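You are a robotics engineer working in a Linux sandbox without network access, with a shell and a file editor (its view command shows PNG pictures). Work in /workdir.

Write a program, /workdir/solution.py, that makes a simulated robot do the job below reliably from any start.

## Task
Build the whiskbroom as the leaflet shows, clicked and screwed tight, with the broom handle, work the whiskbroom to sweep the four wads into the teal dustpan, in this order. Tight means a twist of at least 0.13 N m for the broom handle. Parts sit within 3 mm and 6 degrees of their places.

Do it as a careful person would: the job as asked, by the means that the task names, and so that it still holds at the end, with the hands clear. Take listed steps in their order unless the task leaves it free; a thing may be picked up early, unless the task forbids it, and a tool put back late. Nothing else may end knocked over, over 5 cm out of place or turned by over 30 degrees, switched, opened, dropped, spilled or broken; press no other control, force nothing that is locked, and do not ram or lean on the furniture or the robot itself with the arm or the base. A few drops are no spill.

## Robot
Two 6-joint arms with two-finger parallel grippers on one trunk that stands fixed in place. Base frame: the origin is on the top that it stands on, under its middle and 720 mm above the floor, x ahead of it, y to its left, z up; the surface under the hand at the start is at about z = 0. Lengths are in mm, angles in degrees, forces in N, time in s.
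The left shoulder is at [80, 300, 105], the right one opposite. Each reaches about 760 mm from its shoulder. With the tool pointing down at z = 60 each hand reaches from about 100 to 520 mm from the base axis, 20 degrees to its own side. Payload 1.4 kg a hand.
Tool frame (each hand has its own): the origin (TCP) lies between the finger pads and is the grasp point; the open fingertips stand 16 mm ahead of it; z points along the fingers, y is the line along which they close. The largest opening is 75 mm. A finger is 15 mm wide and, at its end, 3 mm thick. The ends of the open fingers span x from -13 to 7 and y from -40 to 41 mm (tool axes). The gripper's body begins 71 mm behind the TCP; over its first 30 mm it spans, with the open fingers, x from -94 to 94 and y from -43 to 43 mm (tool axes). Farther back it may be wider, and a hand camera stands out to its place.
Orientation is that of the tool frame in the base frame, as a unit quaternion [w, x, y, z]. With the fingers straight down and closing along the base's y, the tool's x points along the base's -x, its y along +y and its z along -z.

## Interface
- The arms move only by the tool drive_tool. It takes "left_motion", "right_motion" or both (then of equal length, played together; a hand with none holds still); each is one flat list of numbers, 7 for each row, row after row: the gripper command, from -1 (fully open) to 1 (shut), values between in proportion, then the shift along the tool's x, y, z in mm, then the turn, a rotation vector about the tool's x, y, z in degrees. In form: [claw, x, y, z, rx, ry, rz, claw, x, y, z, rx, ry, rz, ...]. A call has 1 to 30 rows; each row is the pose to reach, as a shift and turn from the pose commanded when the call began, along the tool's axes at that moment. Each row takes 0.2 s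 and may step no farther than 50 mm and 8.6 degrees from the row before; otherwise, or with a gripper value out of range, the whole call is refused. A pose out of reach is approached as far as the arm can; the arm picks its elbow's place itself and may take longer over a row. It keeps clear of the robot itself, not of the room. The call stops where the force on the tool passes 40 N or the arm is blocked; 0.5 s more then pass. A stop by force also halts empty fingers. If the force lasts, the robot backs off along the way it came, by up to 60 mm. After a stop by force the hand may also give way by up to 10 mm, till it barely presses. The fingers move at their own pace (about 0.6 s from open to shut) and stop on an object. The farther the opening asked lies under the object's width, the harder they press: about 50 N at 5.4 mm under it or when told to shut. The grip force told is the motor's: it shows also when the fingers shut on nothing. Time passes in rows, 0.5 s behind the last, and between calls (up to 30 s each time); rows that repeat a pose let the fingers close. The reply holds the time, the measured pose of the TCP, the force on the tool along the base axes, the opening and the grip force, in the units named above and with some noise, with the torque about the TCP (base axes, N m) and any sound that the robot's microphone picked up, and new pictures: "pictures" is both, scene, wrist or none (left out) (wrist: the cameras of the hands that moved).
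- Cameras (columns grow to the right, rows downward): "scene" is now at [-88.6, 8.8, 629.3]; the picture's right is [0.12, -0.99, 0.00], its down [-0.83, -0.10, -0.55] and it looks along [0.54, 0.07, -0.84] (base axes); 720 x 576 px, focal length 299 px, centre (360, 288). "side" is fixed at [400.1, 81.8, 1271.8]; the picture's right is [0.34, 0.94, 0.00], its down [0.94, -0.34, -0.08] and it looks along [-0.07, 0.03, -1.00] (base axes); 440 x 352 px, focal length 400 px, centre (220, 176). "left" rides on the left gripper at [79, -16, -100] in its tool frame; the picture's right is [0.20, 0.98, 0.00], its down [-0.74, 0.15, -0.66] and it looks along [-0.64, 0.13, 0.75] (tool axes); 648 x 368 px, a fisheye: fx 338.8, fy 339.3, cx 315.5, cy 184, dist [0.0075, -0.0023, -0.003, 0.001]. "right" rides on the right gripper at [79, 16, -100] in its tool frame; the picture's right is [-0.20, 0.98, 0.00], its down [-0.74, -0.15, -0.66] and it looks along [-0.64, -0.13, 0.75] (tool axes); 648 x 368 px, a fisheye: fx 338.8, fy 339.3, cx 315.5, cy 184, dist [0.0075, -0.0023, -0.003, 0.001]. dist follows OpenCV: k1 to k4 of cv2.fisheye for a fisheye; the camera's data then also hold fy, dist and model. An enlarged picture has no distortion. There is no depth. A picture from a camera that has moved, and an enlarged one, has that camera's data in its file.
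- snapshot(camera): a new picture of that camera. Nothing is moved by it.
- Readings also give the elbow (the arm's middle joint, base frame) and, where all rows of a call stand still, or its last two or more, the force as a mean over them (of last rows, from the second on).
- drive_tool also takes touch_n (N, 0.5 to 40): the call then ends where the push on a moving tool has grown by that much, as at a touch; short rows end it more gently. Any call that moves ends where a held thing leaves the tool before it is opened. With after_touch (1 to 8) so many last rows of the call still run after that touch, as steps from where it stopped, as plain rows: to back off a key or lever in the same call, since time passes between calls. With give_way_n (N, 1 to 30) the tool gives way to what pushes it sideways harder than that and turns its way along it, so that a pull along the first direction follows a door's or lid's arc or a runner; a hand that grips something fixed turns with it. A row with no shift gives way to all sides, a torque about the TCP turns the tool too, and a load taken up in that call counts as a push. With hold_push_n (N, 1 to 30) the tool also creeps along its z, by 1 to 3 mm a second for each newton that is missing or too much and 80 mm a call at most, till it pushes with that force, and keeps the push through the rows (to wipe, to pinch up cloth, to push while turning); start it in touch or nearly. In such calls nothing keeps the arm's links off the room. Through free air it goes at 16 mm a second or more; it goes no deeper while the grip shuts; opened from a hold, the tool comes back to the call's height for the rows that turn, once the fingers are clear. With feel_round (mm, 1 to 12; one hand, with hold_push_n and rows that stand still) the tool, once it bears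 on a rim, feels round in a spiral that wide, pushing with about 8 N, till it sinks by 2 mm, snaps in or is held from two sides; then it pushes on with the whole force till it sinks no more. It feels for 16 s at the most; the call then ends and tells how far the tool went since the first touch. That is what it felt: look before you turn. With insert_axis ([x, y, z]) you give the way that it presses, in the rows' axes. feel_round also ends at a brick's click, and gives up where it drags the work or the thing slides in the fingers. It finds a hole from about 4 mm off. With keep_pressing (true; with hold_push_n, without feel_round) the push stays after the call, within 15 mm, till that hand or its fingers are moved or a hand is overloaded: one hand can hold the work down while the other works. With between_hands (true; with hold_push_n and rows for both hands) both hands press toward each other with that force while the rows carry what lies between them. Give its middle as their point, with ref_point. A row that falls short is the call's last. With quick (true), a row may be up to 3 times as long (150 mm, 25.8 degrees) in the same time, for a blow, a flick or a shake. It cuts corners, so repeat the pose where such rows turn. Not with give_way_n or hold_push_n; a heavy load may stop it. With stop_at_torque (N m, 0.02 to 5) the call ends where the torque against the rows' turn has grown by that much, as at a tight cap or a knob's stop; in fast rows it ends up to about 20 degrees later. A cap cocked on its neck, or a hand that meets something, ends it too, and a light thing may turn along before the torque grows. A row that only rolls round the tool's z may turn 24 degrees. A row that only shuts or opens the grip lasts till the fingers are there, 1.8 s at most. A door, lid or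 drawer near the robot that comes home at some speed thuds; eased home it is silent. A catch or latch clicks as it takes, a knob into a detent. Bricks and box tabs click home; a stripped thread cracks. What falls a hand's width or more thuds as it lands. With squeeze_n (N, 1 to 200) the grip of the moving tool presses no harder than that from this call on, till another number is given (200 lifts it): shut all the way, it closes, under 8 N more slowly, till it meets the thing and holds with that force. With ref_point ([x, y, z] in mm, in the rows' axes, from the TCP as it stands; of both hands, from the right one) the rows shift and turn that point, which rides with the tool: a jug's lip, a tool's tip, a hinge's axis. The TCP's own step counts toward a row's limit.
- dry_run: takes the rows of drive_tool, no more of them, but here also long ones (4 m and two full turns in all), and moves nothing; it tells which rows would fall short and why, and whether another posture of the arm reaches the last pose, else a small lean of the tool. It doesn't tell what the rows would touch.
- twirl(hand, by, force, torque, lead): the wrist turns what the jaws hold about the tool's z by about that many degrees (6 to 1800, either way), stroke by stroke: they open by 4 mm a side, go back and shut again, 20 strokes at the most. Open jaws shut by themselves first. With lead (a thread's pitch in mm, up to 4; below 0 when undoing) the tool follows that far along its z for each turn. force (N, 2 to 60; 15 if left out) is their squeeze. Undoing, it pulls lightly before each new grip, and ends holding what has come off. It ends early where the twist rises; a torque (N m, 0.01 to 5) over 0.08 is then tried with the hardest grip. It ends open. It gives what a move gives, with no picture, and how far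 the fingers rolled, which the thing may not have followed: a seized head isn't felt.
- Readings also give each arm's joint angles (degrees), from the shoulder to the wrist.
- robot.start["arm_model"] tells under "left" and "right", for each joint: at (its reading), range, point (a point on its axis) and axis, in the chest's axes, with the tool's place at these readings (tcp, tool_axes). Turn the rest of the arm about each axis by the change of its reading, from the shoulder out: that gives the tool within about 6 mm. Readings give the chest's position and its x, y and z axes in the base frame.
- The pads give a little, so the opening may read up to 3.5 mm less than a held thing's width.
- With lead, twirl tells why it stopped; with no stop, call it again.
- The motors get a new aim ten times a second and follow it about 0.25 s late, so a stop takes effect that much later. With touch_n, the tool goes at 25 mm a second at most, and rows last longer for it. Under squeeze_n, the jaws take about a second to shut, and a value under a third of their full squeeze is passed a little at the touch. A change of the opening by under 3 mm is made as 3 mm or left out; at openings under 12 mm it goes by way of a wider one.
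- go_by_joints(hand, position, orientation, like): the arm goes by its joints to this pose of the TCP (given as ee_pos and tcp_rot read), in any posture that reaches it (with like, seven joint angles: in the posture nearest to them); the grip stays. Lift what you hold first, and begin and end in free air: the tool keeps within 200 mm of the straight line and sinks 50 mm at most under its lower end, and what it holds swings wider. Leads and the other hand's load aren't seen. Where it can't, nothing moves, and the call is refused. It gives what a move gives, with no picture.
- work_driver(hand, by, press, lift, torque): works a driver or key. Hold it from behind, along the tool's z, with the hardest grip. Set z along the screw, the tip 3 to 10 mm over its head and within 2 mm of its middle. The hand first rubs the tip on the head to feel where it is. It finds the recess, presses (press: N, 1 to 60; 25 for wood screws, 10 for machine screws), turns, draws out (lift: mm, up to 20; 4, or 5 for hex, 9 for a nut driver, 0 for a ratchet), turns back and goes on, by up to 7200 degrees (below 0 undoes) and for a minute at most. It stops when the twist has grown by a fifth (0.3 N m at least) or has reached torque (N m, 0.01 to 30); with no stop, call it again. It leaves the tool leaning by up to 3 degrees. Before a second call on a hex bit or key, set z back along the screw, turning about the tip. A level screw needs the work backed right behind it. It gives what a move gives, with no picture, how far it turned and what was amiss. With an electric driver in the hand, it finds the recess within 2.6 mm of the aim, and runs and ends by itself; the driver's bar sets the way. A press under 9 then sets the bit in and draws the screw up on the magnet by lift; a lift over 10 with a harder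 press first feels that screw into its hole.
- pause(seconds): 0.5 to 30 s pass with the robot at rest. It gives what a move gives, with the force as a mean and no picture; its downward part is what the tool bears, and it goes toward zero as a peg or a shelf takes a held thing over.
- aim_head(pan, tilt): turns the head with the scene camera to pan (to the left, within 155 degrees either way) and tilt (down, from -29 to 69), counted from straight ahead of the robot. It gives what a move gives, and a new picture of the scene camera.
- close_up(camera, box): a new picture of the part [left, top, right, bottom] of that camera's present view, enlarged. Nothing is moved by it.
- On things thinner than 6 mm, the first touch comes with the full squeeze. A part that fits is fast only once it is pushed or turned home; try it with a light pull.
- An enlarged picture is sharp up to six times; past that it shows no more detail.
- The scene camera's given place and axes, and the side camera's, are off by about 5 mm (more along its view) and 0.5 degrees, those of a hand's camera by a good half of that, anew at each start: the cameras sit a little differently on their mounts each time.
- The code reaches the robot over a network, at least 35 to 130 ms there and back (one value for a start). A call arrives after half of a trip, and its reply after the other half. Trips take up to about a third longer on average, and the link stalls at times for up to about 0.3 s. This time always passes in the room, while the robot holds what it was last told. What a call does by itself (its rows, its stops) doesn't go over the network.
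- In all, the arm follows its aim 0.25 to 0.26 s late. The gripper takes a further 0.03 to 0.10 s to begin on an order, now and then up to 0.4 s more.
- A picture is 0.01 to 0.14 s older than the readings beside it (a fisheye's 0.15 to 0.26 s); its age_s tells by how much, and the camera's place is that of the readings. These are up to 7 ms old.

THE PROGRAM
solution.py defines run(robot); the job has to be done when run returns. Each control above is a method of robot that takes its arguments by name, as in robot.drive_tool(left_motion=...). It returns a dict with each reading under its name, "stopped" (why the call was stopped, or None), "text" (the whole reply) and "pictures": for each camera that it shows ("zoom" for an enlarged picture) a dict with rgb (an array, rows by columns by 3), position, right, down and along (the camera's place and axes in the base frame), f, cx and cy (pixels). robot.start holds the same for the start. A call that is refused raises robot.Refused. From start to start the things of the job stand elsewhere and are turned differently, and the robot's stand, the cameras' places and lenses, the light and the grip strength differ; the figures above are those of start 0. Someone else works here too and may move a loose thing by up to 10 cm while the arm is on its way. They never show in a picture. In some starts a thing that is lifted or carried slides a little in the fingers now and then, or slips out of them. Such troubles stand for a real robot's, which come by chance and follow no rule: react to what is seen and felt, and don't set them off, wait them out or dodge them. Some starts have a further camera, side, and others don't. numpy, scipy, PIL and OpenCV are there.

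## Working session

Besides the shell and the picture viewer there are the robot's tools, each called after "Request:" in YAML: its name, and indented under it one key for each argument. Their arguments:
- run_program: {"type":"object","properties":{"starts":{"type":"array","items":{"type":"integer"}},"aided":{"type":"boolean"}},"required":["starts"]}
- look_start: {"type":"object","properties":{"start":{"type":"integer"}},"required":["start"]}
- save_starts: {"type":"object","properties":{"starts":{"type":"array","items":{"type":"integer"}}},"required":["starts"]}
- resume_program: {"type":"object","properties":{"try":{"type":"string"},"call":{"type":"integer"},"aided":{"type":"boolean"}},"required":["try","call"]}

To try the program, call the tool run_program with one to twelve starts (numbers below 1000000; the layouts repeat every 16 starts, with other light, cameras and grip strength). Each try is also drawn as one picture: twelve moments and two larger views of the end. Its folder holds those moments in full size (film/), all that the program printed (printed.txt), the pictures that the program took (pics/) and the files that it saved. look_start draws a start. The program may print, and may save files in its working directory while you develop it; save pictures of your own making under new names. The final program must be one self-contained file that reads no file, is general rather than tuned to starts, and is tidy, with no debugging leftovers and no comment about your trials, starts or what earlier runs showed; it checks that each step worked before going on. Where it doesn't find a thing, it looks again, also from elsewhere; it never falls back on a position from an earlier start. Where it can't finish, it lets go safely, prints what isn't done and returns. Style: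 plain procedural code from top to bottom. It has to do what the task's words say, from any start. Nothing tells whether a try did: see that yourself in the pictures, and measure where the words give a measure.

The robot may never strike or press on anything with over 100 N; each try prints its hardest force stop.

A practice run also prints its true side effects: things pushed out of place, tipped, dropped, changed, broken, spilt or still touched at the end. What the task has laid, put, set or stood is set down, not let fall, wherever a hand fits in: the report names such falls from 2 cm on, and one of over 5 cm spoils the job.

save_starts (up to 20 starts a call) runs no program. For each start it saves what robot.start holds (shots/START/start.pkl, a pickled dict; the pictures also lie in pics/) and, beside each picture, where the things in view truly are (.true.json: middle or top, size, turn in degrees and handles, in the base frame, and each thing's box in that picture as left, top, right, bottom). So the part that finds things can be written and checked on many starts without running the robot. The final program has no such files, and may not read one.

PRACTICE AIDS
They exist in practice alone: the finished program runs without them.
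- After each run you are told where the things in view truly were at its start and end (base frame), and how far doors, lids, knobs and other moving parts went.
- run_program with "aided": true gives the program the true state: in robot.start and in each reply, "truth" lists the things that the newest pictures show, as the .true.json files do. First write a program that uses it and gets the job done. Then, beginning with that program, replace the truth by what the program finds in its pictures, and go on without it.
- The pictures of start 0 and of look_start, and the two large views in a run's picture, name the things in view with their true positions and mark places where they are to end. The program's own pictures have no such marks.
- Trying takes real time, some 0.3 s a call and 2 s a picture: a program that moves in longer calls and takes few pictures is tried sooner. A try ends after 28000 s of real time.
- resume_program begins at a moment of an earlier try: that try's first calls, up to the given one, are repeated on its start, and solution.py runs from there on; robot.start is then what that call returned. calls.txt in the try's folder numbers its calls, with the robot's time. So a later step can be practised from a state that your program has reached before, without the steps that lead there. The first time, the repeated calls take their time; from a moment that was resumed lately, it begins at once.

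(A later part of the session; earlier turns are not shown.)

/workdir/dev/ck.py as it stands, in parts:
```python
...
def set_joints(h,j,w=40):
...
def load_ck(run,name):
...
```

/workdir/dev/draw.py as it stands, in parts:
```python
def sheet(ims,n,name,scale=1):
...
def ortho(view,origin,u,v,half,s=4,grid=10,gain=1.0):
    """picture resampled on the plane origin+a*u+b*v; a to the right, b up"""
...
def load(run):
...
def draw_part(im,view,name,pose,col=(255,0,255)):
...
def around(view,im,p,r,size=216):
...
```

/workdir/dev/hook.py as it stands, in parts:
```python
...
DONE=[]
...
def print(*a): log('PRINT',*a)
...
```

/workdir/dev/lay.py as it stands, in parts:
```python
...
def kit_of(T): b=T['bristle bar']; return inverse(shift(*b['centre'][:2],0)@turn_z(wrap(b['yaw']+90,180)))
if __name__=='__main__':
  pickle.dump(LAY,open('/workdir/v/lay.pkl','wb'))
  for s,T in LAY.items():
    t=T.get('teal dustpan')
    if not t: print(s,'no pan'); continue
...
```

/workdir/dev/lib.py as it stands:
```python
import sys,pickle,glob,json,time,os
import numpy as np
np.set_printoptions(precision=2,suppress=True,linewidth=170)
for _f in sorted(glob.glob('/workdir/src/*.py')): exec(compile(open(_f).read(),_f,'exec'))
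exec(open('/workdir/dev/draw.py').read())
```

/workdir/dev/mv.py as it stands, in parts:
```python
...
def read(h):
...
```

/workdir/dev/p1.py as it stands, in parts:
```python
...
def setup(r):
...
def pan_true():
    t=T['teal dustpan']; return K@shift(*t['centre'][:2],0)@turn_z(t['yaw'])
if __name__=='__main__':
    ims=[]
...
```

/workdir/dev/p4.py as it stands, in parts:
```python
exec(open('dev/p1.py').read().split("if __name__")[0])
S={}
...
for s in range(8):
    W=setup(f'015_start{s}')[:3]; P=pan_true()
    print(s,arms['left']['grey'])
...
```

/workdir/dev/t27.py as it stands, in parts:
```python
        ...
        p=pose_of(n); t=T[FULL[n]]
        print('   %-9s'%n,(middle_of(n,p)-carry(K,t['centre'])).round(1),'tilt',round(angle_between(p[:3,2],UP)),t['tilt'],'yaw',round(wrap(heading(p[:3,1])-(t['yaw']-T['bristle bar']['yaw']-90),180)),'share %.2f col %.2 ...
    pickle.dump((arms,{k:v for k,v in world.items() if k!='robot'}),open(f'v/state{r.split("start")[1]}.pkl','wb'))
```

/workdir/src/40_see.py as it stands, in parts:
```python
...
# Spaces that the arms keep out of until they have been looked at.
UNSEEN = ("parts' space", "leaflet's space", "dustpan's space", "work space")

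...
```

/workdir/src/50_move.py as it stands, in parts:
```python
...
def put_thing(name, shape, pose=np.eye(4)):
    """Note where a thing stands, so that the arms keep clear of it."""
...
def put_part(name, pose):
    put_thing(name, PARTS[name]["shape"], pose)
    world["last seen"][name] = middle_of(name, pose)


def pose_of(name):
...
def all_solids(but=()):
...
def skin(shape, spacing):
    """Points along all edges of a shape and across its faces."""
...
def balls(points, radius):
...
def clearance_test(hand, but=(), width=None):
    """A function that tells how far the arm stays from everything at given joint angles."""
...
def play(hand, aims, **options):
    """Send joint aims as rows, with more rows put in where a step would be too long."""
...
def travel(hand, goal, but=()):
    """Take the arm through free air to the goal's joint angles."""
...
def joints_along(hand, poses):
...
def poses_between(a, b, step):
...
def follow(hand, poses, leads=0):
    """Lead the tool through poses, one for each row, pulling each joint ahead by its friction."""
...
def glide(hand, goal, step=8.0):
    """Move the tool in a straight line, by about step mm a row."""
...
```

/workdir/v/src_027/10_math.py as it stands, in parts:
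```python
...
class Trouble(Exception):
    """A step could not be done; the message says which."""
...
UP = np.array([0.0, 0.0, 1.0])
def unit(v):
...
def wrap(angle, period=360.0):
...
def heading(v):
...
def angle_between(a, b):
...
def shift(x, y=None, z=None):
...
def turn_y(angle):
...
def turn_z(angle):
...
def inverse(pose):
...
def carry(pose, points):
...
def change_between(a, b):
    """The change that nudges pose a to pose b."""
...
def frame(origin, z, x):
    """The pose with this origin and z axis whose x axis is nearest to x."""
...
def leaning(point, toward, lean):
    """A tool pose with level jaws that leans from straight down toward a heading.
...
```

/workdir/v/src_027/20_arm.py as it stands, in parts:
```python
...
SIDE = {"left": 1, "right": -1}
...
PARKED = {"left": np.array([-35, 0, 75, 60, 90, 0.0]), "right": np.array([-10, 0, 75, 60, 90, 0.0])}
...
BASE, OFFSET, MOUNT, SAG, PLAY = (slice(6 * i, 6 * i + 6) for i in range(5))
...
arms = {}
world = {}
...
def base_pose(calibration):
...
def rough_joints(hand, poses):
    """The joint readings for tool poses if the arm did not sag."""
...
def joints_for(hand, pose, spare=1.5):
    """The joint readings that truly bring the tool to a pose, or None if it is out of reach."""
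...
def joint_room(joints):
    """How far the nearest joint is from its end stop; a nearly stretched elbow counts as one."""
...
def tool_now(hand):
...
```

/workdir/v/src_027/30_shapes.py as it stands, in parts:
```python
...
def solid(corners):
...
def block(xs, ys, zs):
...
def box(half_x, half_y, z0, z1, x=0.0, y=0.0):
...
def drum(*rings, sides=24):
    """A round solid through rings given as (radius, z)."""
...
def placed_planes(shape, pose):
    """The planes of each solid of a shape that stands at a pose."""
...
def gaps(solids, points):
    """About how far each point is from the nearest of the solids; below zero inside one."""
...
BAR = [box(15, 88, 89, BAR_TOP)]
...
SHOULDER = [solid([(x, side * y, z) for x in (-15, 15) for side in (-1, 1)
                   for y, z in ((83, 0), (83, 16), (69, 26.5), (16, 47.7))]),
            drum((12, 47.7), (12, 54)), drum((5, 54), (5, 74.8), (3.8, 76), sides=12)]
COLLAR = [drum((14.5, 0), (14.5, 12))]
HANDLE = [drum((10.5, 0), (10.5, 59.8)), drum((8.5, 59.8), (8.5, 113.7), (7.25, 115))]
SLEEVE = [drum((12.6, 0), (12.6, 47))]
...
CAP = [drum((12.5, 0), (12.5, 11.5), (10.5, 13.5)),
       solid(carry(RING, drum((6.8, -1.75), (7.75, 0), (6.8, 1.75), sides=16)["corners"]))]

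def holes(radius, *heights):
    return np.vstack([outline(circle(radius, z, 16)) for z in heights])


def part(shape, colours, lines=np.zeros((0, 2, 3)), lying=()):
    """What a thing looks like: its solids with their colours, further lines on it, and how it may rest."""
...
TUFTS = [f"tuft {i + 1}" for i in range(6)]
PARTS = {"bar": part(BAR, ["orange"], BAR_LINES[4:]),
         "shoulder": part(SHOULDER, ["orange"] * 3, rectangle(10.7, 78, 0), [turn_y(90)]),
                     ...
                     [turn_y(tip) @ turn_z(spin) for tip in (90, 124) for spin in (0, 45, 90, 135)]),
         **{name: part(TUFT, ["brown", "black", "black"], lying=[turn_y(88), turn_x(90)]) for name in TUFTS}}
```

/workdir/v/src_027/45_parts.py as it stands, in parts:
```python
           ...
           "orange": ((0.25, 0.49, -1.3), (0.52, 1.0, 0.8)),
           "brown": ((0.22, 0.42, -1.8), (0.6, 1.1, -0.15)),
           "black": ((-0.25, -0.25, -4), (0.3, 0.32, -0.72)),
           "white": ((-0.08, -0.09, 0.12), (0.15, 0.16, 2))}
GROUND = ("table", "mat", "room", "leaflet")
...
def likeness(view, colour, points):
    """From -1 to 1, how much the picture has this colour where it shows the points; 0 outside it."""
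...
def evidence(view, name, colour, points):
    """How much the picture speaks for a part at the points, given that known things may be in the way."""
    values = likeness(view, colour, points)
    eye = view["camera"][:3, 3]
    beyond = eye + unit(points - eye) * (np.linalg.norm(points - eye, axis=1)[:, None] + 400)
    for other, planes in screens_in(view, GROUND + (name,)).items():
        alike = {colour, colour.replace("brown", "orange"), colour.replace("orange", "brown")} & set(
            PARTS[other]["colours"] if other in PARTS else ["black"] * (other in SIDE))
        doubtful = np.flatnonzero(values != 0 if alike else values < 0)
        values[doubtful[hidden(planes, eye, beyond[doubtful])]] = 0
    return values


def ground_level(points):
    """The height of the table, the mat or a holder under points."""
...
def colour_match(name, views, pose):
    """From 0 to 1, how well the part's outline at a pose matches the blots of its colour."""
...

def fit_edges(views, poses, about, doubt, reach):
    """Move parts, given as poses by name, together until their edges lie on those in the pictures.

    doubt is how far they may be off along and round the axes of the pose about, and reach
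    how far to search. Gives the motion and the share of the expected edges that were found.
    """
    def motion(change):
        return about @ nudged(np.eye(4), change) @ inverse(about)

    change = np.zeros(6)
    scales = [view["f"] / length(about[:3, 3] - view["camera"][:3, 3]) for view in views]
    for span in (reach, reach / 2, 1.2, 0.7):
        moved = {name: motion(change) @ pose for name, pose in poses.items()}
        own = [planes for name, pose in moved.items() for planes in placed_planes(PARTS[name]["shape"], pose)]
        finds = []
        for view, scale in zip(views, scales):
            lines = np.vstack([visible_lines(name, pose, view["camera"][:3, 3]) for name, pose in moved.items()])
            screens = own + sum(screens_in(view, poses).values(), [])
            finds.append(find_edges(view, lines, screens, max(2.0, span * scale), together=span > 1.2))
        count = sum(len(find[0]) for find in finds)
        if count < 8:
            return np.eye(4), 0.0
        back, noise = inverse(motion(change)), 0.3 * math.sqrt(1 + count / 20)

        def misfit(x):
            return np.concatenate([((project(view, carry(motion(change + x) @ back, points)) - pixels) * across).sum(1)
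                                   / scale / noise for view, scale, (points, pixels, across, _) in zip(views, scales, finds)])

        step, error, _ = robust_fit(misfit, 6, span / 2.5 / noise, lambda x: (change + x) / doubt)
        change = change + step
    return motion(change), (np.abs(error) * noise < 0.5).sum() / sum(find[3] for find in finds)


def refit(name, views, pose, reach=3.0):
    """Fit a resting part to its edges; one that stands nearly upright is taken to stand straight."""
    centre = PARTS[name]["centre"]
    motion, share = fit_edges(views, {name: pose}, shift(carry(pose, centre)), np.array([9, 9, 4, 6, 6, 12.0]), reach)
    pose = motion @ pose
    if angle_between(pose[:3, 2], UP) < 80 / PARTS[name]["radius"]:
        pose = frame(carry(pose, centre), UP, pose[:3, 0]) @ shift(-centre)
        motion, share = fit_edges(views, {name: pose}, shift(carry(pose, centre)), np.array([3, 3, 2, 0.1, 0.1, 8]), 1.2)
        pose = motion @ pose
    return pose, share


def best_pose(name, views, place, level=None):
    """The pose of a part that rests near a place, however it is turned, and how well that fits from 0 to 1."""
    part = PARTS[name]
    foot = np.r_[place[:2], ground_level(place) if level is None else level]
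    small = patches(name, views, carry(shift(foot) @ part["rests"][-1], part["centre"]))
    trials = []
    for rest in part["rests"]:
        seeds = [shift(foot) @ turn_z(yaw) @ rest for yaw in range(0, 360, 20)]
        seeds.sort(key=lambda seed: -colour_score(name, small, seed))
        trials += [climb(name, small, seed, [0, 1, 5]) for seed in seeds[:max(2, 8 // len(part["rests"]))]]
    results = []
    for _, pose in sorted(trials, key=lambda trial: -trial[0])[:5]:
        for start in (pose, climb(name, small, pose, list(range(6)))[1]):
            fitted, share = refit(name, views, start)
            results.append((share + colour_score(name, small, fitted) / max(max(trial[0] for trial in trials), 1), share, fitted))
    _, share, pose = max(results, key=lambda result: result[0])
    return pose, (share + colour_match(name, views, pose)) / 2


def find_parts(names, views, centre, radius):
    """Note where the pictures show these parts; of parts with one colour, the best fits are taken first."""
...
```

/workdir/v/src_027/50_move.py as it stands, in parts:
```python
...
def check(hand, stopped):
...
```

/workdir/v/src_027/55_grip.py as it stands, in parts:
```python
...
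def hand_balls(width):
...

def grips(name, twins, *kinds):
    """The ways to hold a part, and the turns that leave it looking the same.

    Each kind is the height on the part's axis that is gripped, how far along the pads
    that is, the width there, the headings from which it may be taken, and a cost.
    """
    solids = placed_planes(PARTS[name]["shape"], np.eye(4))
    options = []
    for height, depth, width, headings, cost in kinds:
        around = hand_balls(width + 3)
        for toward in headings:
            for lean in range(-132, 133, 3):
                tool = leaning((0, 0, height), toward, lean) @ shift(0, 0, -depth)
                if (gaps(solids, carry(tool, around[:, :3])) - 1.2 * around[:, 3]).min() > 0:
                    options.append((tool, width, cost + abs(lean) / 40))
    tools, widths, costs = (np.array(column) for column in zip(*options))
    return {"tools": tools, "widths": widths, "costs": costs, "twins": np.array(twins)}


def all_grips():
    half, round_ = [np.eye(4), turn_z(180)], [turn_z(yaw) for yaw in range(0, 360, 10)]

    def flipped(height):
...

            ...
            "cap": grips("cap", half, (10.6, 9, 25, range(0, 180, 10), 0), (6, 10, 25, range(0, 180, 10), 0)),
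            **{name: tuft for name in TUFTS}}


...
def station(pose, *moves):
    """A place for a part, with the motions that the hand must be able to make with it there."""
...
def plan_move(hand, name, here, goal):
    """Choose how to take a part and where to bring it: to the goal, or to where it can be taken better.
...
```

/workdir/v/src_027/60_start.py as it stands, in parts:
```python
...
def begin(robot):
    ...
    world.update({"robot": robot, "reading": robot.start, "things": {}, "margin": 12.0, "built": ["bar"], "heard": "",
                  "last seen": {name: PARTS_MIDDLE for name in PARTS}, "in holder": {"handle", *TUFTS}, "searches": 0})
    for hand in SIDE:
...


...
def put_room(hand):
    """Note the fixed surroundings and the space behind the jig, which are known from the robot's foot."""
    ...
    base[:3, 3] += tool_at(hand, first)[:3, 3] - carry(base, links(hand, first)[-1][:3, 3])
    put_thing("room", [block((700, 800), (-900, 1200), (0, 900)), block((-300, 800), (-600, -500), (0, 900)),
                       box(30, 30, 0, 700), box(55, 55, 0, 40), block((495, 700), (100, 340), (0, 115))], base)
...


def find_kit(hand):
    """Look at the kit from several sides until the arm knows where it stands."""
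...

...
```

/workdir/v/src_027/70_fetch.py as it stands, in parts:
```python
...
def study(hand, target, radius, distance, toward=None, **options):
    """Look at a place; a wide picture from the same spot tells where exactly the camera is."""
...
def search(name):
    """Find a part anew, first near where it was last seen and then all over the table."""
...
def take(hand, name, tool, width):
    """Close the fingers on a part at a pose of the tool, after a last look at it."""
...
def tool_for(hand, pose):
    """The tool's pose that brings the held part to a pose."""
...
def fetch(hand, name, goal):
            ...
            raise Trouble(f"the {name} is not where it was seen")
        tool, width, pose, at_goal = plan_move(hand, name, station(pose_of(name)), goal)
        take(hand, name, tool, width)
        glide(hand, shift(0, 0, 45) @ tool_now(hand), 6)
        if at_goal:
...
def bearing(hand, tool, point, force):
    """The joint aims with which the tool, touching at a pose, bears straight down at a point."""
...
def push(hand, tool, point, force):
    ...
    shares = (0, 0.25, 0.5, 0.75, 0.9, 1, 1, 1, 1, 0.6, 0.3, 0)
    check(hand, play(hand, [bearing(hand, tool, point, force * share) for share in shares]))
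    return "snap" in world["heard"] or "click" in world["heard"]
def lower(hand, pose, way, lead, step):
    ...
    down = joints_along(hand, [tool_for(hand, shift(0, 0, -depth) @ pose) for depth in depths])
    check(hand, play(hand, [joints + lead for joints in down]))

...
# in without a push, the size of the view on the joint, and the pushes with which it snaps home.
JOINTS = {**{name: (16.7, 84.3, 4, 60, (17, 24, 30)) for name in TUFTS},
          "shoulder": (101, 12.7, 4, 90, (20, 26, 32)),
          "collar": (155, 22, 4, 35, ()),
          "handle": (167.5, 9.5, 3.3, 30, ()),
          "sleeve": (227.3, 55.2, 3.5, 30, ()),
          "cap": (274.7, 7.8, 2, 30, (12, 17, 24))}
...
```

```bash
cd /workdir && python - <<'E'
p='src/30_shapes.py'; s=open(p).read()
s=s.replace('''

def holes(radius''','''BRISTLE_REACH = 76.0
BROOM_IN_JIG = shift(0, 0, 16.7)
BROOM = [solid(body["corners"] + (0, 0, seat - 16.7)) for shape, seat in (
    (SHOULDER[:2], 101), (BAR, 0), ([box(6, BRISTLE_REACH, 0.7, 72.3)], 16.7), (COLLAR, 155), (HANDLE[:1], 167.5),
    (SLEEVE, 227.3), (CAP[:1], 274.7), ([drum((7.75, 13.5), (7.75, 26.7), sides=8)], 274.7)) for body in shape]

# The dustpan has its origin under the middle of its back wall and its mouth toward x.
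LIP, CREST, PAN_INSIDE = 130.0, 87.0, 91.5
PAN_HANDLE = shift(0, 0, 41) @ turn_y(-84.3)
PAN = [block((-2, CREST), (-94, 94), (0, 3)),
       solid([(x, y, z) for x, z in ((LIP, 0), (CREST, 0), (CREST, 7.6)) for y in (-94, 94)]),
       block((-2.2, 0.3), (-94, 94), (0, 48)),
       *(solid([(x, side * y, z) for x, z in ((-2, 0), (-2, 48), (49, 48), (119, 3), (119, 0)) for y in (PAN_INSIDE, 94)])
         for side in (-1, 1)),
       solid(carry(PAN_HANDLE, drum((10.5, 0), (10.5, 118), (6, 130), sides=12)["corners"]))]
WAD = [drum((8, 0), (15, 8), (15, 19), (8, 27), sides=8)]


def holes(radius''')
s=s.replace('''PARTS = {"bar"''','''WADS = [f"{colour} wad" for colour in ("amber", "red", "purple", "green")]
PARTS = {"bar"''')
s=s.replace('''for name in TUFTS}}''','''for name in TUFTS},
         "broom": part(BROOM, ["orange"] * 3 + ["brown", "teal", "white", "black", "teal", "teal"],
                       lying=[turn_y(88), turn_y(-88)]),
         "dustpan": part(PAN, ["teal", "slate"] + ["teal"] * 4),
         **{name: part(WAD, name.split()[:1]) for name in WADS}}''')
open(p,'w').write(s)
p='src/45_parts.py'; s=open(p).read()
s=s.replace('''           "brown": ((0.22, 0.42, -1.8), (0.6, 1.1, -0.15)),''','''           "brown": ((0.24, 0.48, -1.8), (0.6, 1.1, 0.25)),''')
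s=s.replace('''           "white": ((-0.08, -0.09, 0.12), (0.15, 0.16, 2))}''','''           "slate": ((-0.14, -0.14, -1.8), (0.16, 0.18, -0.18)),
           "white": ((-0.08, -0.09, 0.12), (0.15, 0.16, 2)),
           "amber": ((0.37, 0.5, -1.3), (0.72, 1.1, 0.9)),
           "red": ((0.66, -0.2, -1.6), (1.6, 0.32, 0.9)),
           "purple": ((0.1, -1.0, -1.6), (0.6, -0.28, 0.9)),
           "green": ((-1.1, 0.24, -1.6), (-0.3, 0.9, 0.9))}
WARM = {"orange", "brown", "amber"}''')
s=s.replace('''        alike = {colour, colour.replace("brown", "orange"), colour.replace("orange", "brown")} & set(
            PARTS[other]["colours"] if other in PARTS else ["black"] * (other in SIDE))''','''        alike = (WARM if colour in WARM else {colour}) & set(
            PARTS[other]["colours"] if other in PARTS else ["black", "slate"] * (other in SIDE))''')
open(p,'w').write(s)
E
cat > dev/p5.py <<'E'
exec(open('dev/p1.py').read().split("if __name__")[0])
ims=[]
for s in range(8):
    W=setup(f'015_start{s}')[:3]; P=pan_true(); world['last seen']={}
    for k in ('pan',"dustpan's space"): world['things'].pop(k,0)
    t=time.time(); find_parts(['dustpan'],W,(50,480),280)
    if 'dustpan' not in world['things']: print(s,'missing'); continue
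    p=pose_of('dustpan'); print(s,change_between(P,p).round(1),'share %.2f col %.2f'%(refit('dustpan',W,p)[1],colour_match('dustpan',W,p)),round(time.time()-t))
    im=draw_part(W[0]['rgb'].copy(),W[0],'dustpan',p); ims.append(around(W[0],im,carry(p,(0,0,30)),160,390))
sheet(ims,4,'a')
E
python dev/p5.py
```

```text
0 [ 3.8  0.2  1.4  0.  -0.  -0.6] share 0.25 col 0.86 9
1 [ 1.9  1.  -1.5  0.  -0.   0.1] share 0.28 col 0.88 4
2 [ 1.5 -0.6 -1.9  1.2  0.5  0.9] share 0.29 col 0.89 8
3 [ 5.6  3.6 -6.3 -0.   0.  -0. ] share 0.21 col 0.85 8
4 [ 4.1  1.  -1.4  0.3  0.8  0.6] share 0.23 col 0.88 8
5 [ 1.  -1.4 -1.1  0.5  1.9 -0.1] share 0.29 col 0.88 8
6 [ 6.1  0.3 -3.8 -0.  -0.  -0.1] share 0.30 col 0.90 8
7 [ 2.2  1.6 -1.1  0.9  0.4  1.2] share 0.30 col 0.87 8
```

View /workdir/v/a.png

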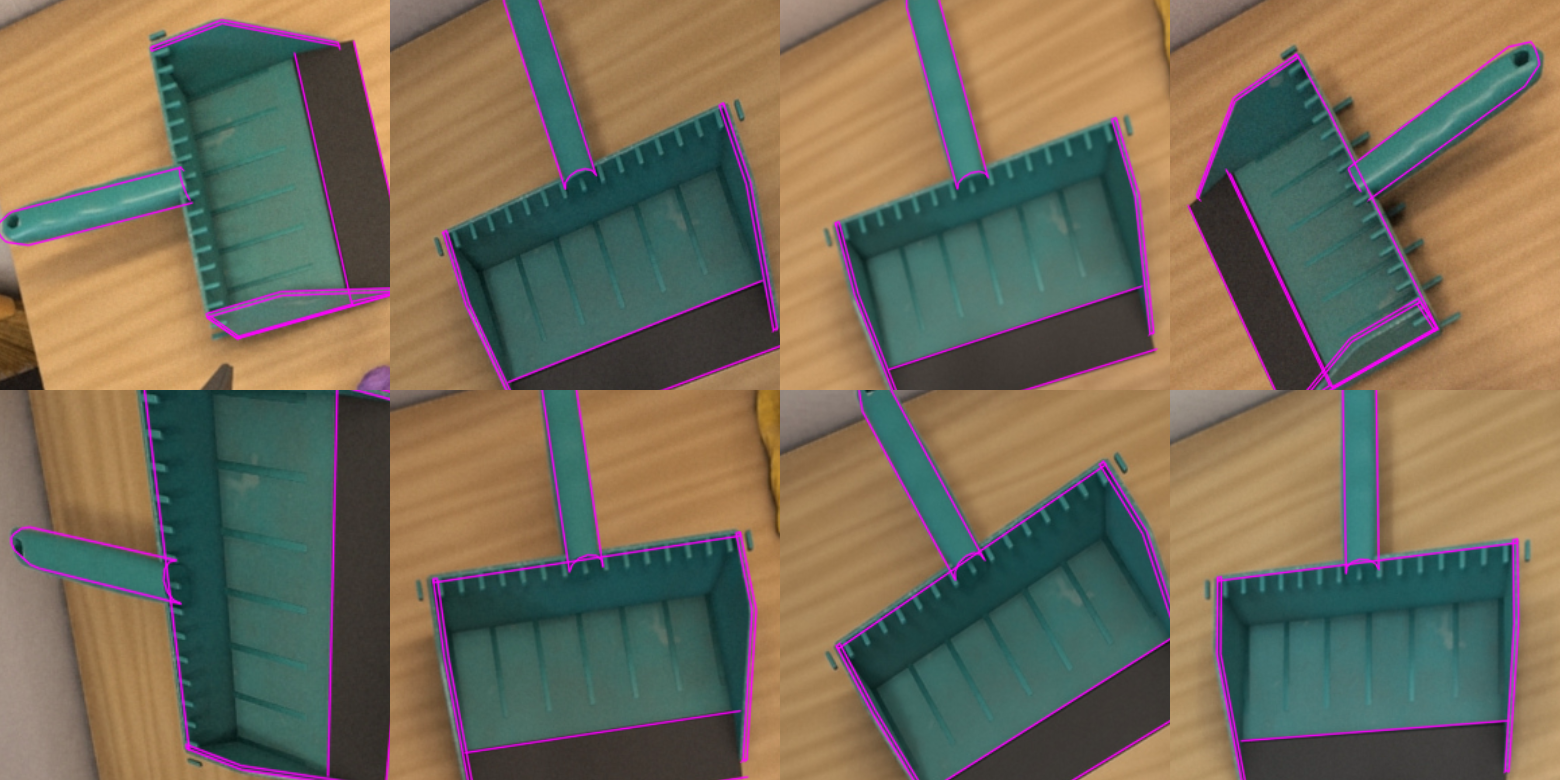

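```bash
cd /workdir && cat > dev/p6.py <<'E'
exec(open('dev/ck.py').read())
LAY=pickle.load(open('v/lay.pkl','rb'))
load_ck('027_start100','cap')
set_joints('right',PARKED['right'])
base=base_pose(arms['left']['calibration'])
print(base[:3,3],heading(base[:3,0]))
solids=placed_planes(BROOM,np.eye(4)); around=hand_balls(24)
for height in (163,168,175,185,195):
    print(height,[lean for lean in range(30,130,3) if (gaps(solids,carry(leaning((0,0,height),0,lean)@shift(0,0,-6),around[:,:3]))-1.2*around[:,3]).min()>0])
def room(T): return joint_room(rough_joints('left',T))
for L in (54,60,69,78,90):
  for h0 in (-45,-30,-15,0,15):
    G=leaning((0,0,170),h0,L)@shift(0,0,-6)
    jig=min(room(shift(0,0,z)@BROOM_IN_JIG@G) for z in (0,50,100))
    out=[]
    for x,y in ((140,440),(170,520),(200,450),(250,380),(260,500),(350,380),(400,480),(520,480)):
        ok=[yaw for yaw in range(-120,121,10) if room(base@shift(x,y,3)@turn_z(yaw)@G)>3 and room(base@shift(x,y,50)@turn_z(yaw)@G)>3]
        out.append(f'{ok[0]}..{ok[-1]}({len(ok)})' if ok else '-')
    print(L,h0,'jig %.0f'%jig,out)
E
python dev/p6.py
```

```text
[-473.01   34.72   -0.31] -7.87445838258833
163 [60, 63, 66, 69, 72, 75, 78, 81, 84, 87, 90, 93, 96, 99, 102, 105, 108, 111, 114, 117, 120, 123, 126, 129]
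168 [63, 66, 69, 72, 75, 78, 81, 84, 87, 90, 93, 96, 99, 102, 105, 108, 111, 114, 117, 120, 123, 126, 129]
175 [63, 66, 69, 72, 75, 78, 81, 84, 87, 90, 93, 96, 99, 102, 105, 108, 111, 114, 117, 120, 123, 126, 129]
185 [69, 72, 75, 78, 81, 84, 87, 90, 93, 96, 99, 102, 105, 108, 111, 114, 117, 120, 123, 126, 129]
195 [69, 72, 75, 78, 81, 84, 87, 90, 93, 96, 99, 102, 105, 108, 111, 114, 117, 120, 123, 126, 129]
54 -45 jig 36 ['80..120(5)', '60..120(7)', '50..120(8)', '30..110(9)', '40..120(9)', '0..120(13)', '10..120(12)', '10..120(12)']
54 -30 jig 34 ['70..110(5)', '40..120(9)', '40..120(9)', '10..90(9)', '20..120(11)', '-10..100(12)', '0..120(13)', '0..100(11)']
54 -15 jig 27 ['50..100(6)', '30..120(10)', '20..100(9)', '0..80(9)', '10..110(11)', '-30..90(13)', '-20..100(13)', '-20..90(12)']
54 0 jig 7 ['40..80(5)', '10..110(11)', '10..90(9)', '-20..60(9)', '-10..100(12)', '-40..70(12)', '-30..90(13)', '-30..70(11)']
54 15 jig -10 ['20..70(6)', '0..100(11)', '-10..70(9)', '-30..50(9)', '-20..80(11)', '-60..60(13)', '-50..70(13)', '-50..60(12)']
60 -45 jig 48 ['90..120(4)', '60..120(7)', '50..120(8)', '30..110(9)', '40..120(9)', '0..120(13)', '10..120(12)', '10..120(12)']
60 -30 jig 47 ['70..110(5)', '40..120(9)', '40..120(9)', '10..90(9)', '20..120(11)', '-10..100(12)', '0..120(13)', '-10..110(13)']
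60 -15 jig 41 ['60..90(4)', '30..120(10)', '20..100(9)', '0..80(9)', '10..110(11)', '-30..90(13)', '-20..100(13)', '-20..90(12)']
60 0 jig 26 ['40..80(5)', '10..110(11)', '10..90(9)', '-20..60(9)', '-10..100(12)', '-40..70(12)', '-30..90(13)', '-40..80(13)']
60 15 jig -9 ['30..60(4)', '0..100(11)', '-10..70(9)', '-30..50(9)', '-20..80(11)', '-60..60(13)', '-50..70(13)', '-50..60(12)']
69 -45 jig 62 ['90..120(4)', '60..120(7)', '60..120(7)', '30..100(8)', '40..120(9)', '0..120(13)', '10..120(12)', '10..120(12)']
69 -30 jig 62 ['80..100(3)', '50..120(8)', '40..110(8)', '20..90(8)', '20..120(11)', '-10..100(12)', '0..120(13)', '-10..110(13)']
69 -15 jig 56 ['60..90(4)', '30..120(10)', '30..100(8)', '0..70(8)', '10..110(11)', '-30..90(13)', '-20..100(13)', '-20..100(13)']
69 0 jig 39 ['50..70(3)', '20..110(10)', '10..80(8)', '-10..60(8)', '-10..100(12)', '-40..70(12)', '-30..90(13)', '-40..80(13)']
69 15 jig 17 ['30..60(4)', '0..100(11)', '0..70(8)', '-30..40(8)', '-20..80(11)', '-60..60(13)', '-50..70(13)', '-50..70(13)']
78 -45 jig 52 ['-', '60..120(7)', '60..120(7)', '30..100(8)', '40..120(9)', '10..110(11)', '10..120(12)', '0..120(13)']
78 -30 jig 52 ['-', '50..120(8)', '40..110(8)', '20..90(8)', '20..120(11)', '-10..100(12)', '0..120(13)', '-10..110(13)']
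78 -15 jig 53 ['-', '30..120(10)', '30..90(7)', '0..70(8)', '10..110(11)', '-20..80(11)', '-20..100(13)', '-30..100(14)']
78 0 jig 35 ['-', '20..110(10)', '10..80(8)', '-10..60(8)', '-10..100(12)', '-40..70(12)', '-30..90(13)', '-40..80(13)']
78 15 jig 19 ['-', '0..90(10)', '0..60(7)', '-30..40(8)', '-20..80(11)', '-50..50(11)', '-50..70(13)', '-60..70(14)']
90 -45 jig 41 ['-', '70..120(6)', '70..120(3)', '50..90(2)', '50..120(8)', '20..110(10)', '20..120(11)', '10..120(12)']
90 -30 jig 42 ['-', '60..120(7)', '50..100(2)', '30..80(2)', '30..120(10)', '0..90(10)', '10..110(11)', '-10..110(13)']
90 -15 jig 46 ['-', '40..120(9)', '40..90(3)', '20..60(2)', '20..100(9)', '-10..80(10)', '-10..100(12)', '-20..100(13)']
90 0 jig 31 ['-', '30..100(8)', '20..70(2)', '0..50(2)', '0..90(10)', '-30..60(10)', '-20..80(11)', '-40..80(13)']
90 15 jig 14 ['-', '10..90(9)', '10..60(3)', '-10..30(2)', '-10..70(9)', '-40..50(10)', '-40..70(12)', '-50..70(13)']
```

```bash
cd /workdir && python - <<'E'
p='src/55_grip.py'; s=open(p).read()
s=s.replace('''def grips(name, twins, *kinds):''','''def grips(name, twins, *kinds, axis=np.eye(4)):''')
s=s.replace('''                tool = leaning((0, 0, height), toward, lean) @ shift(0, 0, -depth)''','''                tool = axis @ leaning((0, 0, height), toward, lean) @ shift(0, 0, -depth)''')
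s=s.replace('''            **{name: tuft for name in TUFTS}}''','''            "broom": grips("broom", half, (170, 6, 21, range(0, 180, 5), 0)),
            "dustpan": grips("dustpan", half[:1], *[(way, 6, 21, range(-60, 61, 10), way / 20) for way in (30, 45, 60)],
                             axis=PAN_HANDLE),
            **{name: tuft for name in TUFTS}}''')
open(p,'w').write(s)
p='src/70_fetch.py'; s=open(p).read()
s=s.replace('check(hand, play(hand, [bearing(hand, tool, point, force * share) for share in shares]))','play(hand, [bearing(hand, tool, point, force * share) for share in shares])')
s=s.replace('check(hand, play(hand, [joints + lead for joints in down]))','play(hand, [joints + lead for joints in down])')
s=s.replace('''        tool, width, pose, at_goal = plan_move(hand, name, station(pose_of(name)), goal)
        take(hand, name, tool, width)
        glide(hand, shift(0, 0, 45) @ tool_now(hand), 6)''','''        lift = shift(0, 0, 100 if name == "broom" else 45)
        tool, width, pose, at_goal = plan_move(hand, name, station(pose_of(name), lift), goal)
        take(hand, name, tool, width)
        glide(hand, lift @ tool_now(hand), 6)''')
open(p,'w').write(s)
p='src/45_parts.py'; s=open(p).read()
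s=s.replace('''def fit_edges(views, poses, about, doubt, reach):''','''def fit_edges(views, poses, about, doubt, reach, close=0.5):''')
s=s.replace('''    how far to search. Gives the motion and the share of the expected edges that were found.''','''    how far to search. Gives the motion and the share of the expected edges that were found that close.''')
s=s.replace('''    for span in (reach, reach / 2, 1.2, 0.7):''','''    for span in (reach, reach / 2, 2.4 * close, 1.4 * close):''')
s=s.replace('together=span > 1.2))','together=span > 2.4 * close))')
s=s.replace('(np.abs(error) * noise < 0.5).sum()','(np.abs(error) * noise < close).sum()')
a=s.index('def refit('); b=s.index('def best_pose(')
s=s[:a]+'''def refit(name, views, pose):
    """Fit a resting part to its edges; one that stands nearly upright is taken to stand straight."""
    centre, radius = PARTS[name]["centre"], PARTS[name]["radius"]
    close = max(0.5, radius / 110)
    motion, share = fit_edges(views, {name: pose}, shift(carry(pose, centre)), np.array([9, 9, 4, 6, 6, 12.0]), 6 * close, close)
    pose = motion @ pose
    if angle_between(pose[:3, 2], UP) < max(80 / radius, 2.5):
        pose = frame(carry(pose, centre), UP, pose[:3, 0]) @ shift(-centre)
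        pose[2, 3] *= name != "dustpan"
        doubt = np.array([3, 3, 0.1 if name == "dustpan" else 2, 0.1, 0.1, 8])
        motion, share = fit_edges(views, {name: pose}, shift(carry(pose, centre)), doubt, 3 * close, close)
        pose = motion @ pose
    return pose, share


'''+s[b:]
open(p,'w').write(s)
E
python dev/p5.py; cat > dev/p7.py <<'E'
exec(open('dev/p1.py').read().split("if __name__")[0])
ims=[]
for s in (0,2,3,4):
    W=setup(f'015_start{s}')[:3]; Kb=K
    b=T['bristle bar']['centre']
    ims.append(np.max([ortho(v,carry(K,(b[0],450,0)),K[:3,0],K[:3,1],(500,450),s=.39,grid=50) for v in W[2:]],0)); print(s,b)
sheet(ims,4,'a')
E
python dev/p7.py
```

```text
0 [ 4.7  0.2  0.  -0.  -0.1 -0.7] share 0.43 col 0.87 2
1 [ 0.2 -0.3 -0.1  0.1 -0.1  0.5] share 0.55 col 0.87 3
2 [ 0.7 -0.4  0.  -0.1 -0.   0.1] share 0.42 col 0.88 3
3 [-0.6  0.1  0.   0.1 -0.1 -0.1] share 0.40 col 0.82 3
4 [ 4.8  0.8  0.   0.  -0.   0.5] share 0.44 col 0.87 2
5 [ 3.1 -1.6  0.   0.  -0.  -0.3] share 0.46 col 0.88 3
6 [ 3.4 -0.9  0.   0.  -0.1  0. ] share 0.42 col 0.88 2
7 [ 1.8  0.4 -0.   0.1 -0.   0.9] share 0.45 col 0.87 3
0 [395.0, 41.0, 95.0]
2 [365.0, 40.0, 95.0]
3 [432.0, 39.0, 95.0]
4 [448.0, 29.0, 95.0]
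```

View /workdir/v/a.png

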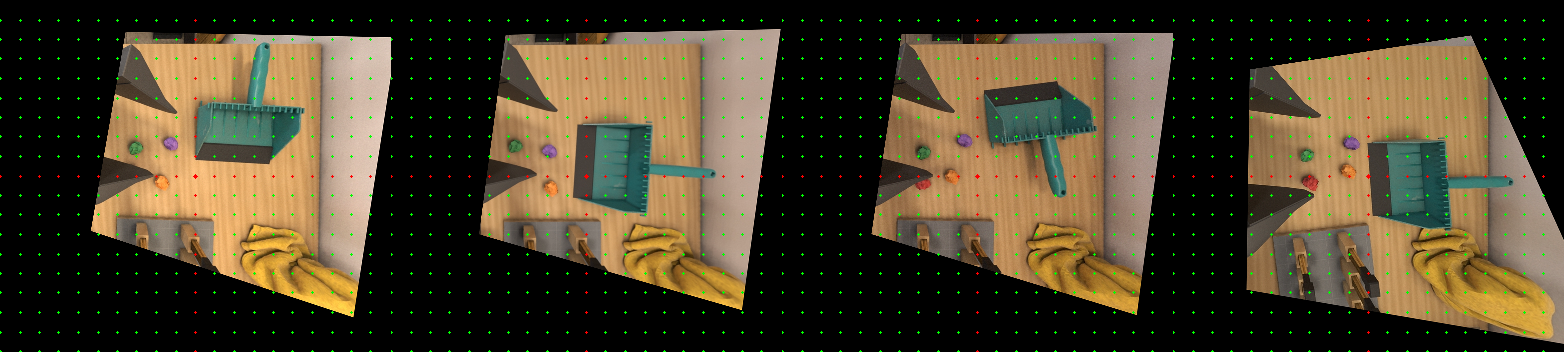

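```bash
cd /workdir && python - <<'E'
p='src/60_start.py'; s=open(p).read()
a=s.index('    put_thing("room"'); b=s.index('def find_kit')
s=s[:a]+'''    jig = inverse(base)[0, 3]
    put_thing("room", [block((jig + 290, 900), (-900, 1200), (0, 900)), block((-300, 800), (-600, -500), (0, 900)),
                       box(30, 30, 0, 700), box(55, 55, 0, 40)], base)
    put_thing("cloth's space", [solid([(jig + x, y, z) for x, z in ((95, 0), (95, 70), (200, 115), (290, 115), (290, 0))
                                       for y in (100, 335)])], base)
    put_thing("leaflet's space", [solid([(x, y, z) for x, z in ((450, 0), (620, 275), (700, 0), (700, 275))
                                         for y in (-480, 110)])], base)


'''+s[b:]
open(p,'w').write(s)
p='src/40_see.py'; s=open(p).read()
s=s.replace('''"dustpan's space", "work space")''','''"dustpan's space", "cloth's space", "work space")''')
open(p,'w').write(s)
E
cat > src/80_sweep.py <<'E'
# ---------------------------------------------------------------- sweeping
# Strokes are planned from above in the dustpan's frame, with places as complex numbers.

SWEEPING_PLACE = np.array([10, 480, 12.0])
WAD_RADIUS = 16
TOUCHING = 6 + WAD_RADIUS
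DEEPEST = 70
TIP_HEIGHT = 4


def find_wad(name, views):
    """Note where the pictures show a wad; tells whether they do."""
    colour = PARTS[name]["colours"][0]
    world["things"].pop(name, None)
    grid = np.moveaxis(np.mgrid[-340:340:4, -260:320:4], 0, -1) + SWEEPING_PLACE[:2]
    points = np.c_[grid.reshape(-1, 2), ground_level(grid).ravel() + 15]
    some = np.flatnonzero(sum(likeness(view, colour, points) > 0 for view in views))
    votes = np.zeros(len(points))
    votes[some] = sum(evidence(view, name, colour, points[some]) for view in views) if len(some) else 0
    votes = cv2.GaussianBlur(votes.clip(0).reshape(grid.shape[:2]), (0, 0), 2).ravel()
    if votes.max() < 0.4:
        return False
    near = (np.linalg.norm(points - points[votes.argmax()], axis=1) < 20) & (votes > 0.7 * votes.max())
    put_part(name, shift(np.average(points[near], axis=0, weights=votes[near]) - (0, 0, 15)))
    return True


def find_dustpan(views):
    if "dustpan" in world["things"]:
        pose = world["things"].pop("dustpan")["pose"]
        pose, share = refit("dustpan", views, pose)
        if share > 0.3 and colour_match("dustpan", views, pose) > 0.7:
            put_part("dustpan", pose)
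            return True
    find_parts(["dustpan"], views, SWEEPING_PLACE + (60, 0, 0), 280)
    return "dustpan" in world["things"]


def survey_wads(least):
    """Look at the sweeping place, from at least so many sides, until the dustpan and all wads are found."""
    put_thing("dustpan's space", [block((-220, 330), (320, 720), (0, 80))])
    views = []
    for toward in ((0.35, 0, -1), (0.7, -0.5, -1), (0.5, 0.6, -1), (0.1, -0.3, -1), (0, 0.4, -1), (0.9, 0, -1)):
        known = [world["last seen"][name] for name in WADS + ["dustpan"] if name in world["things"]]
        middle = np.mean(known, 0) if len(known) == 5 else SWEEPING_PLACE
        try:
            views.append(study("left", middle, 260, 340, toward, slack=15, but=["dustpan"]))
        except Trouble as trouble:
            print(trouble)
            continue
        if len(views) >= least and all([find_dustpan(views)] + [find_wad(name, views) for name in WADS]):
            del world["things"]["dustpan's space"]
            return
    raise Trouble("the dustpan and the four wads were not all found")


def flat(points):
    return points[..., 0] + 1j * points[..., 1]


def wad_places():
    return flat(carry(inverse(pose_of("dustpan")), [pose_of(name)[:3, 3] for name in WADS]))


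def work_left(places):
    """For each wad 0 if it is in the dustpan, else 1 and more the farther it is from the way in."""
    x, y = places.real, np.abs(places.imag)
    outside = (y > PAN_INSIDE - 15) & (x > CREST) | (y > PAN_INSIDE) | (x < 0)
    way = 1 + (y - 35).clip(0) / 80 + (x - 250).clip(0) / 200 + outside * (LIP + 45 - x).clip(0) / 50
    return np.where(~outside & (x < CREST - 8), 0, way)


def random_strokes(places, count, chance):
    """Strokes that begin behind a wad; most end in the dustpan. Gives the bristles' middles and headings."""
    wad = chance.choice(places[work_left(places) > 0], count)
    home = chance.random(count) < 0.6
    gate = np.minimum(wad.real + 20, LIP + chance.uniform(5, 90, count)) + 1j * chance.normal(0, 14, count)
    first = np.where(home, np.angle(wad - gate + 40) + np.pi + chance.normal(0, 0.3, count), chance.uniform(0, 2 * np.pi, count))
    start = wad - np.exp(1j * first) * (chance.uniform(38, 60, count) + 1j * chance.uniform(-55, 55, count))
    way = chance.uniform(50, 200, count) * np.exp(1j * (first + chance.normal(0, 0.25, count)))
    middle = np.where(home, gate, start + way / 2)
    end = np.where(home, DEEPEST + 6, start + way)
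    last = np.where(home, np.pi, first + chance.normal(0, 0.3, count))
    share = np.where(home, chance.uniform(0.5, 1, count), 0.5)
    spread = np.array([np.interp(np.linspace(0, 2, 33), (0, 1, 2), row) for row in np.eye(3)])
    return (np.c_[start, middle, end] @ spread, np.c_[first, first + share * (last - first), last] @ spread)


def push_wads(middles, headings, places):
    """The work that is likely to be left after each stroke; it is infinite if a wad would be landed on or jammed."""
    wads = np.tile(places, (len(middles), 1))
    doubt, lost = np.full(wads.shape, 5.0), np.zeros(wads.shape, bool)
    turns = np.exp(1j * headings)[..., None]
    was = (wads - middles[:, :1]) / turns[:, 0]
    bad = (np.abs(was.real) < TOUCHING + 10) & (np.abs(was.imag) < BRISTLE_REACH + WAD_RADIUS + 8)
    for i in range(1, middles.shape[1]):
        now = (wads - middles[:, i, None]) / turns[:, i]
        touched = (now.real < TOUCHING) & (was.real > 0) & (np.abs(now.imag) < BRISTLE_REACH + WAD_RADIUS) & ~lost
        doubt += touched * (0.4 * np.abs(now.imag - was.imag) + 0.05 * (TOUCHING - now.real))
        lost |= touched & (np.abs(now.imag) + doubt > BRISTLE_REACH) & (work_left(wads) > 0)
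        was = np.where(touched & ~lost, TOUCHING + 0.5j * (now.imag + was.imag), now)
        wads = middles[:, i, None] + was * turns[:, i]
        at_wall = (np.abs(np.abs(wads.imag) - PAN_INSIDE) < WAD_RADIUS + doubt / 2) & (wads.real > CREST)
        bad |= touched & at_wall & (wads.real < LIP + 5)
    left = (work_left(wads) + 0.3 * lost + 0.004 * doubt).sum(1)
    return np.where(bad.any(1), np.inf, left), wads


def broom_poses(middles, headings):
    """The poses of the broom along strokes: upright, with its tips just over the table, the mat or the ramp."""
    pan = pose_of("dustpan")
    places = middles[..., None] + np.exp(1j * headings)[..., None] * (8 + 1j * np.linspace(-1, 1, 5) * (BRISTLE_REACH + 6))
    ramp = np.interp(places.real, (CREST, LIP, LIP + 25), (9.6, 2.5, 0)) * (np.abs(places.imag) < 100) * (places.real > 0)
    ground = ground_level(carry(pan, np.stack([places.real, places.imag, 0 * ramp], -1)))
    poses = np.tile(np.eye(4), middles.shape + (1, 1))
    poses[..., :3, 3] = np.stack([middles.real, middles.imag, np.maximum(ramp, ground).max(-1) + TIP_HEIGHT], -1)
    poses[..., :2, :2] = np.stack([np.stack([np.cos(headings), -np.sin(headings)], -1),
                                   np.stack([np.sin(headings), np.cos(headings)], -1)], -2)
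    return pan @ poses


def plan_stroke(grip):
    """The broom's poses along the stroke that does most, for the tool at grip on the broom; None if none helps."""
    places = wad_places()
    chance = np.random.default_rng(world["searches"])
    middles, headings = random_strokes(places, 12000, chance)
    left, ends = push_wads(middles, headings, places)
    hopeful = np.flatnonzero(left < work_left(places).sum())
    poses = broom_poses(middles[hopeful], headings[hopeful])
    ends = carry(pose_of("dustpan"), np.stack([ends.real, ends.imag, 0 * ends.real + 6], -1))[hopeful]
    room = gaps(all_solids(WADS + ["table", "dustpan"]), ends.reshape(-1, 3)).reshape(-1, len(WADS))
    crowded = ((room < WAD_RADIUS + 5) & (np.abs(flat(ends) - flat(np.array([pose_of(name)[:3, 3] for name in WADS]))) > 1)).any(1)
    reach = np.array([joint_room(rough_joints("left", poses @ twin @ grip)).min(1) for twin in world["grips"]["broom"]["twins"]])
    costs = left[hopeful] + 0.4 / reach.max(0).clip(0.1, 15) + poses[..., 2, 3].mean(1) / 30
    costs[crowded | (reach.max(0) < 3) | (poses[..., 2, 3].max(1) > 15)] = np.inf
    clearance = clearance_test("left", WADS + ["table", "mat"])
    for i in np.argsort(costs)[:150]:
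        stroke = poses[i] @ world["grips"]["broom"]["twins"][reach[:, i].argmax()]
        tried = [stroke[-1], *stroke[::2], shift(0, 0, 45) @ stroke[0], shift(0, 0, 45) @ stroke[-1]]
        joints = (joints_for("left", pose @ grip) for pose in tried)
        if costs[i] < np.inf and all(step is not None and clearance(step) > 4.5 for step in joints):
            return stroke
    return None


def sweep_once(stroke):
    """Come down behind the wads, push them along a stroke and lift the broom off them."""
    travel("left", joints_along("left", [tool_for("left", shift(0, 0, 45) @ stroke[0])])[0])
    glide("left", tool_for("left", stroke[0]), 7)
    tools = [tool_for("left", pose) for pose in stroke]
    follow("left", [pose for a, b in zip(tools, tools[1:]) for pose in poses_between(a, b, 9)] + tools[-1:] * 2)
    back = 8 * unit(stroke[-4][:3, 3] - stroke[-1][:3, 3]) * (1, 1, 0)
    follow("left", poses_between(tools[-1], shift(back + 8 * UP) @ tools[-1], 6)
           + poses_between(shift(back + 8 * UP) @ tools[-1], shift(0, 0, 45) @ tools[-1], 10))


E
cat > dev/p8.py <<'E'
exec(open('dev/ck.py').read())
LAY=pickle.load(open('v/lay.pkl','rb'))
def set_layout(s):
    load_ck('027_start100','cap'); T=LAY[s]; b=T['bristle bar']; K=inverse(shift(*b['centre'][:2],0)@turn_z(wrap(b['yaw']+90,180)))
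    for h in SIDE:
        c=arms[h]['calibration']; c[:6]=change_between(np.eye(4),K); c[OFFSET]=0; set_joints(h,PARKED[h])
    put_room('left')
    for k in ("dustpan's space","leaflet's space",'leaflet',*world['built']): world['things'].pop(k,0)
    t=T['teal dustpan']; put_part('dustpan',K@shift(*t['centre'][:2],0)@turn_z(t['yaw']))
    o=np.array(T['orange tissue wad']['centre'])
    for n,d in zip(WADS,((0,0,0),(-85,-5,0),(-5,75,0),(-90,75,0))):
        k=n.replace('amber','orange').replace(' ',' tissue '); c=T[k]['centre'] if k in T else o+d
        put_part(n,K@shift(*c[:2],0))
    return K
def hold_broom(h0,L):
    G=leaning((0,0,170),h0,L)@shift(0,0,-6); arms['left']['held']='broom',inverse(G); arms['left']['load']=balls(carry(inverse(G),skin(BROOM,9)),0); set_joints('left',PARKED['left'],20); return G
def simulate(G):
    out=''
    for k in range(8):
        w=wad_places()
        if work_left(w).sum()==0: return out+' DONE'
        t=time.time(); S=plan_stroke(G)
        if S is None: return out+' NONE %s'%w.round()
        R=inverse(pose_of('dustpan'))@S; m=flat(R[:,:3,3]); h=np.unwrap(np.angle(flat(R[:,:3,0])))
        if ((m[1]-m[0])/np.exp(1j*h[0])).real<0: h+=np.pi
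        _,e=push_wads(m[None],h[None],w)
        for n,p in zip(WADS,e[0]): put_part(n,pose_of('dustpan')@shift(p.real,p.imag,0))
        out+=' [%d in, %.1fs]'%((work_left(e[0])==0).sum(),time.time()-t)
    return out+' MANY'
if __name__=='__main__':
  for h0,L in ((20,66),(5,66)):
    for s in range(16):
        set_layout(s); G=hold_broom(h0,L); print(h0,s,'jig room',round(min(joint_room(rough_joints('left',shift(0,0,z)@BROOM_IN_JIG@G)) for z in (0,100))),simulate(G))
E
python dev/p8.py
```

```text
20 0 jig room 19  [0 in, 0.4s] [0 in, 0.3s] [2 in, 0.6s] NONE [ 72. +82.j  62. +74.j  98.-118.j 122.-118.j]Traceback (most recent call last):
  File "/workdir/dev/p8.py", line 33, in <module>
    set_layout(s); G=hold_broom(h0,L); print(h0,s,'jig room',round(min(joint_room(rough_joints('left',shift(0,0,z)@BROOM_IN_JIG@G)) for z in (0,100))),simulate(G))
                                                                                                                                                       ~~~~~~~~^^^
  File "/workdir/dev/p8.py", line 22, in simulate
    t=time.time(); S=plan_stroke(G)
                     ~~~~~~~~~~~^^^
  File "/workdir/src/80_sweep.py", line 133, in plan_stroke
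    reach = np.array([joint_room(rough_joints("left", poses @ twin @ grip)).min(1) for twin in world["grips"]["broom"]["twins"]])
                                                                                               ~~~~~~~~~~~~~~^^^^^^^^^
IndexError: only integers, slices (`:`), ellipsis (`...`), numpy.newaxis (`None`) and integer or boolean arrays are valid indices
```

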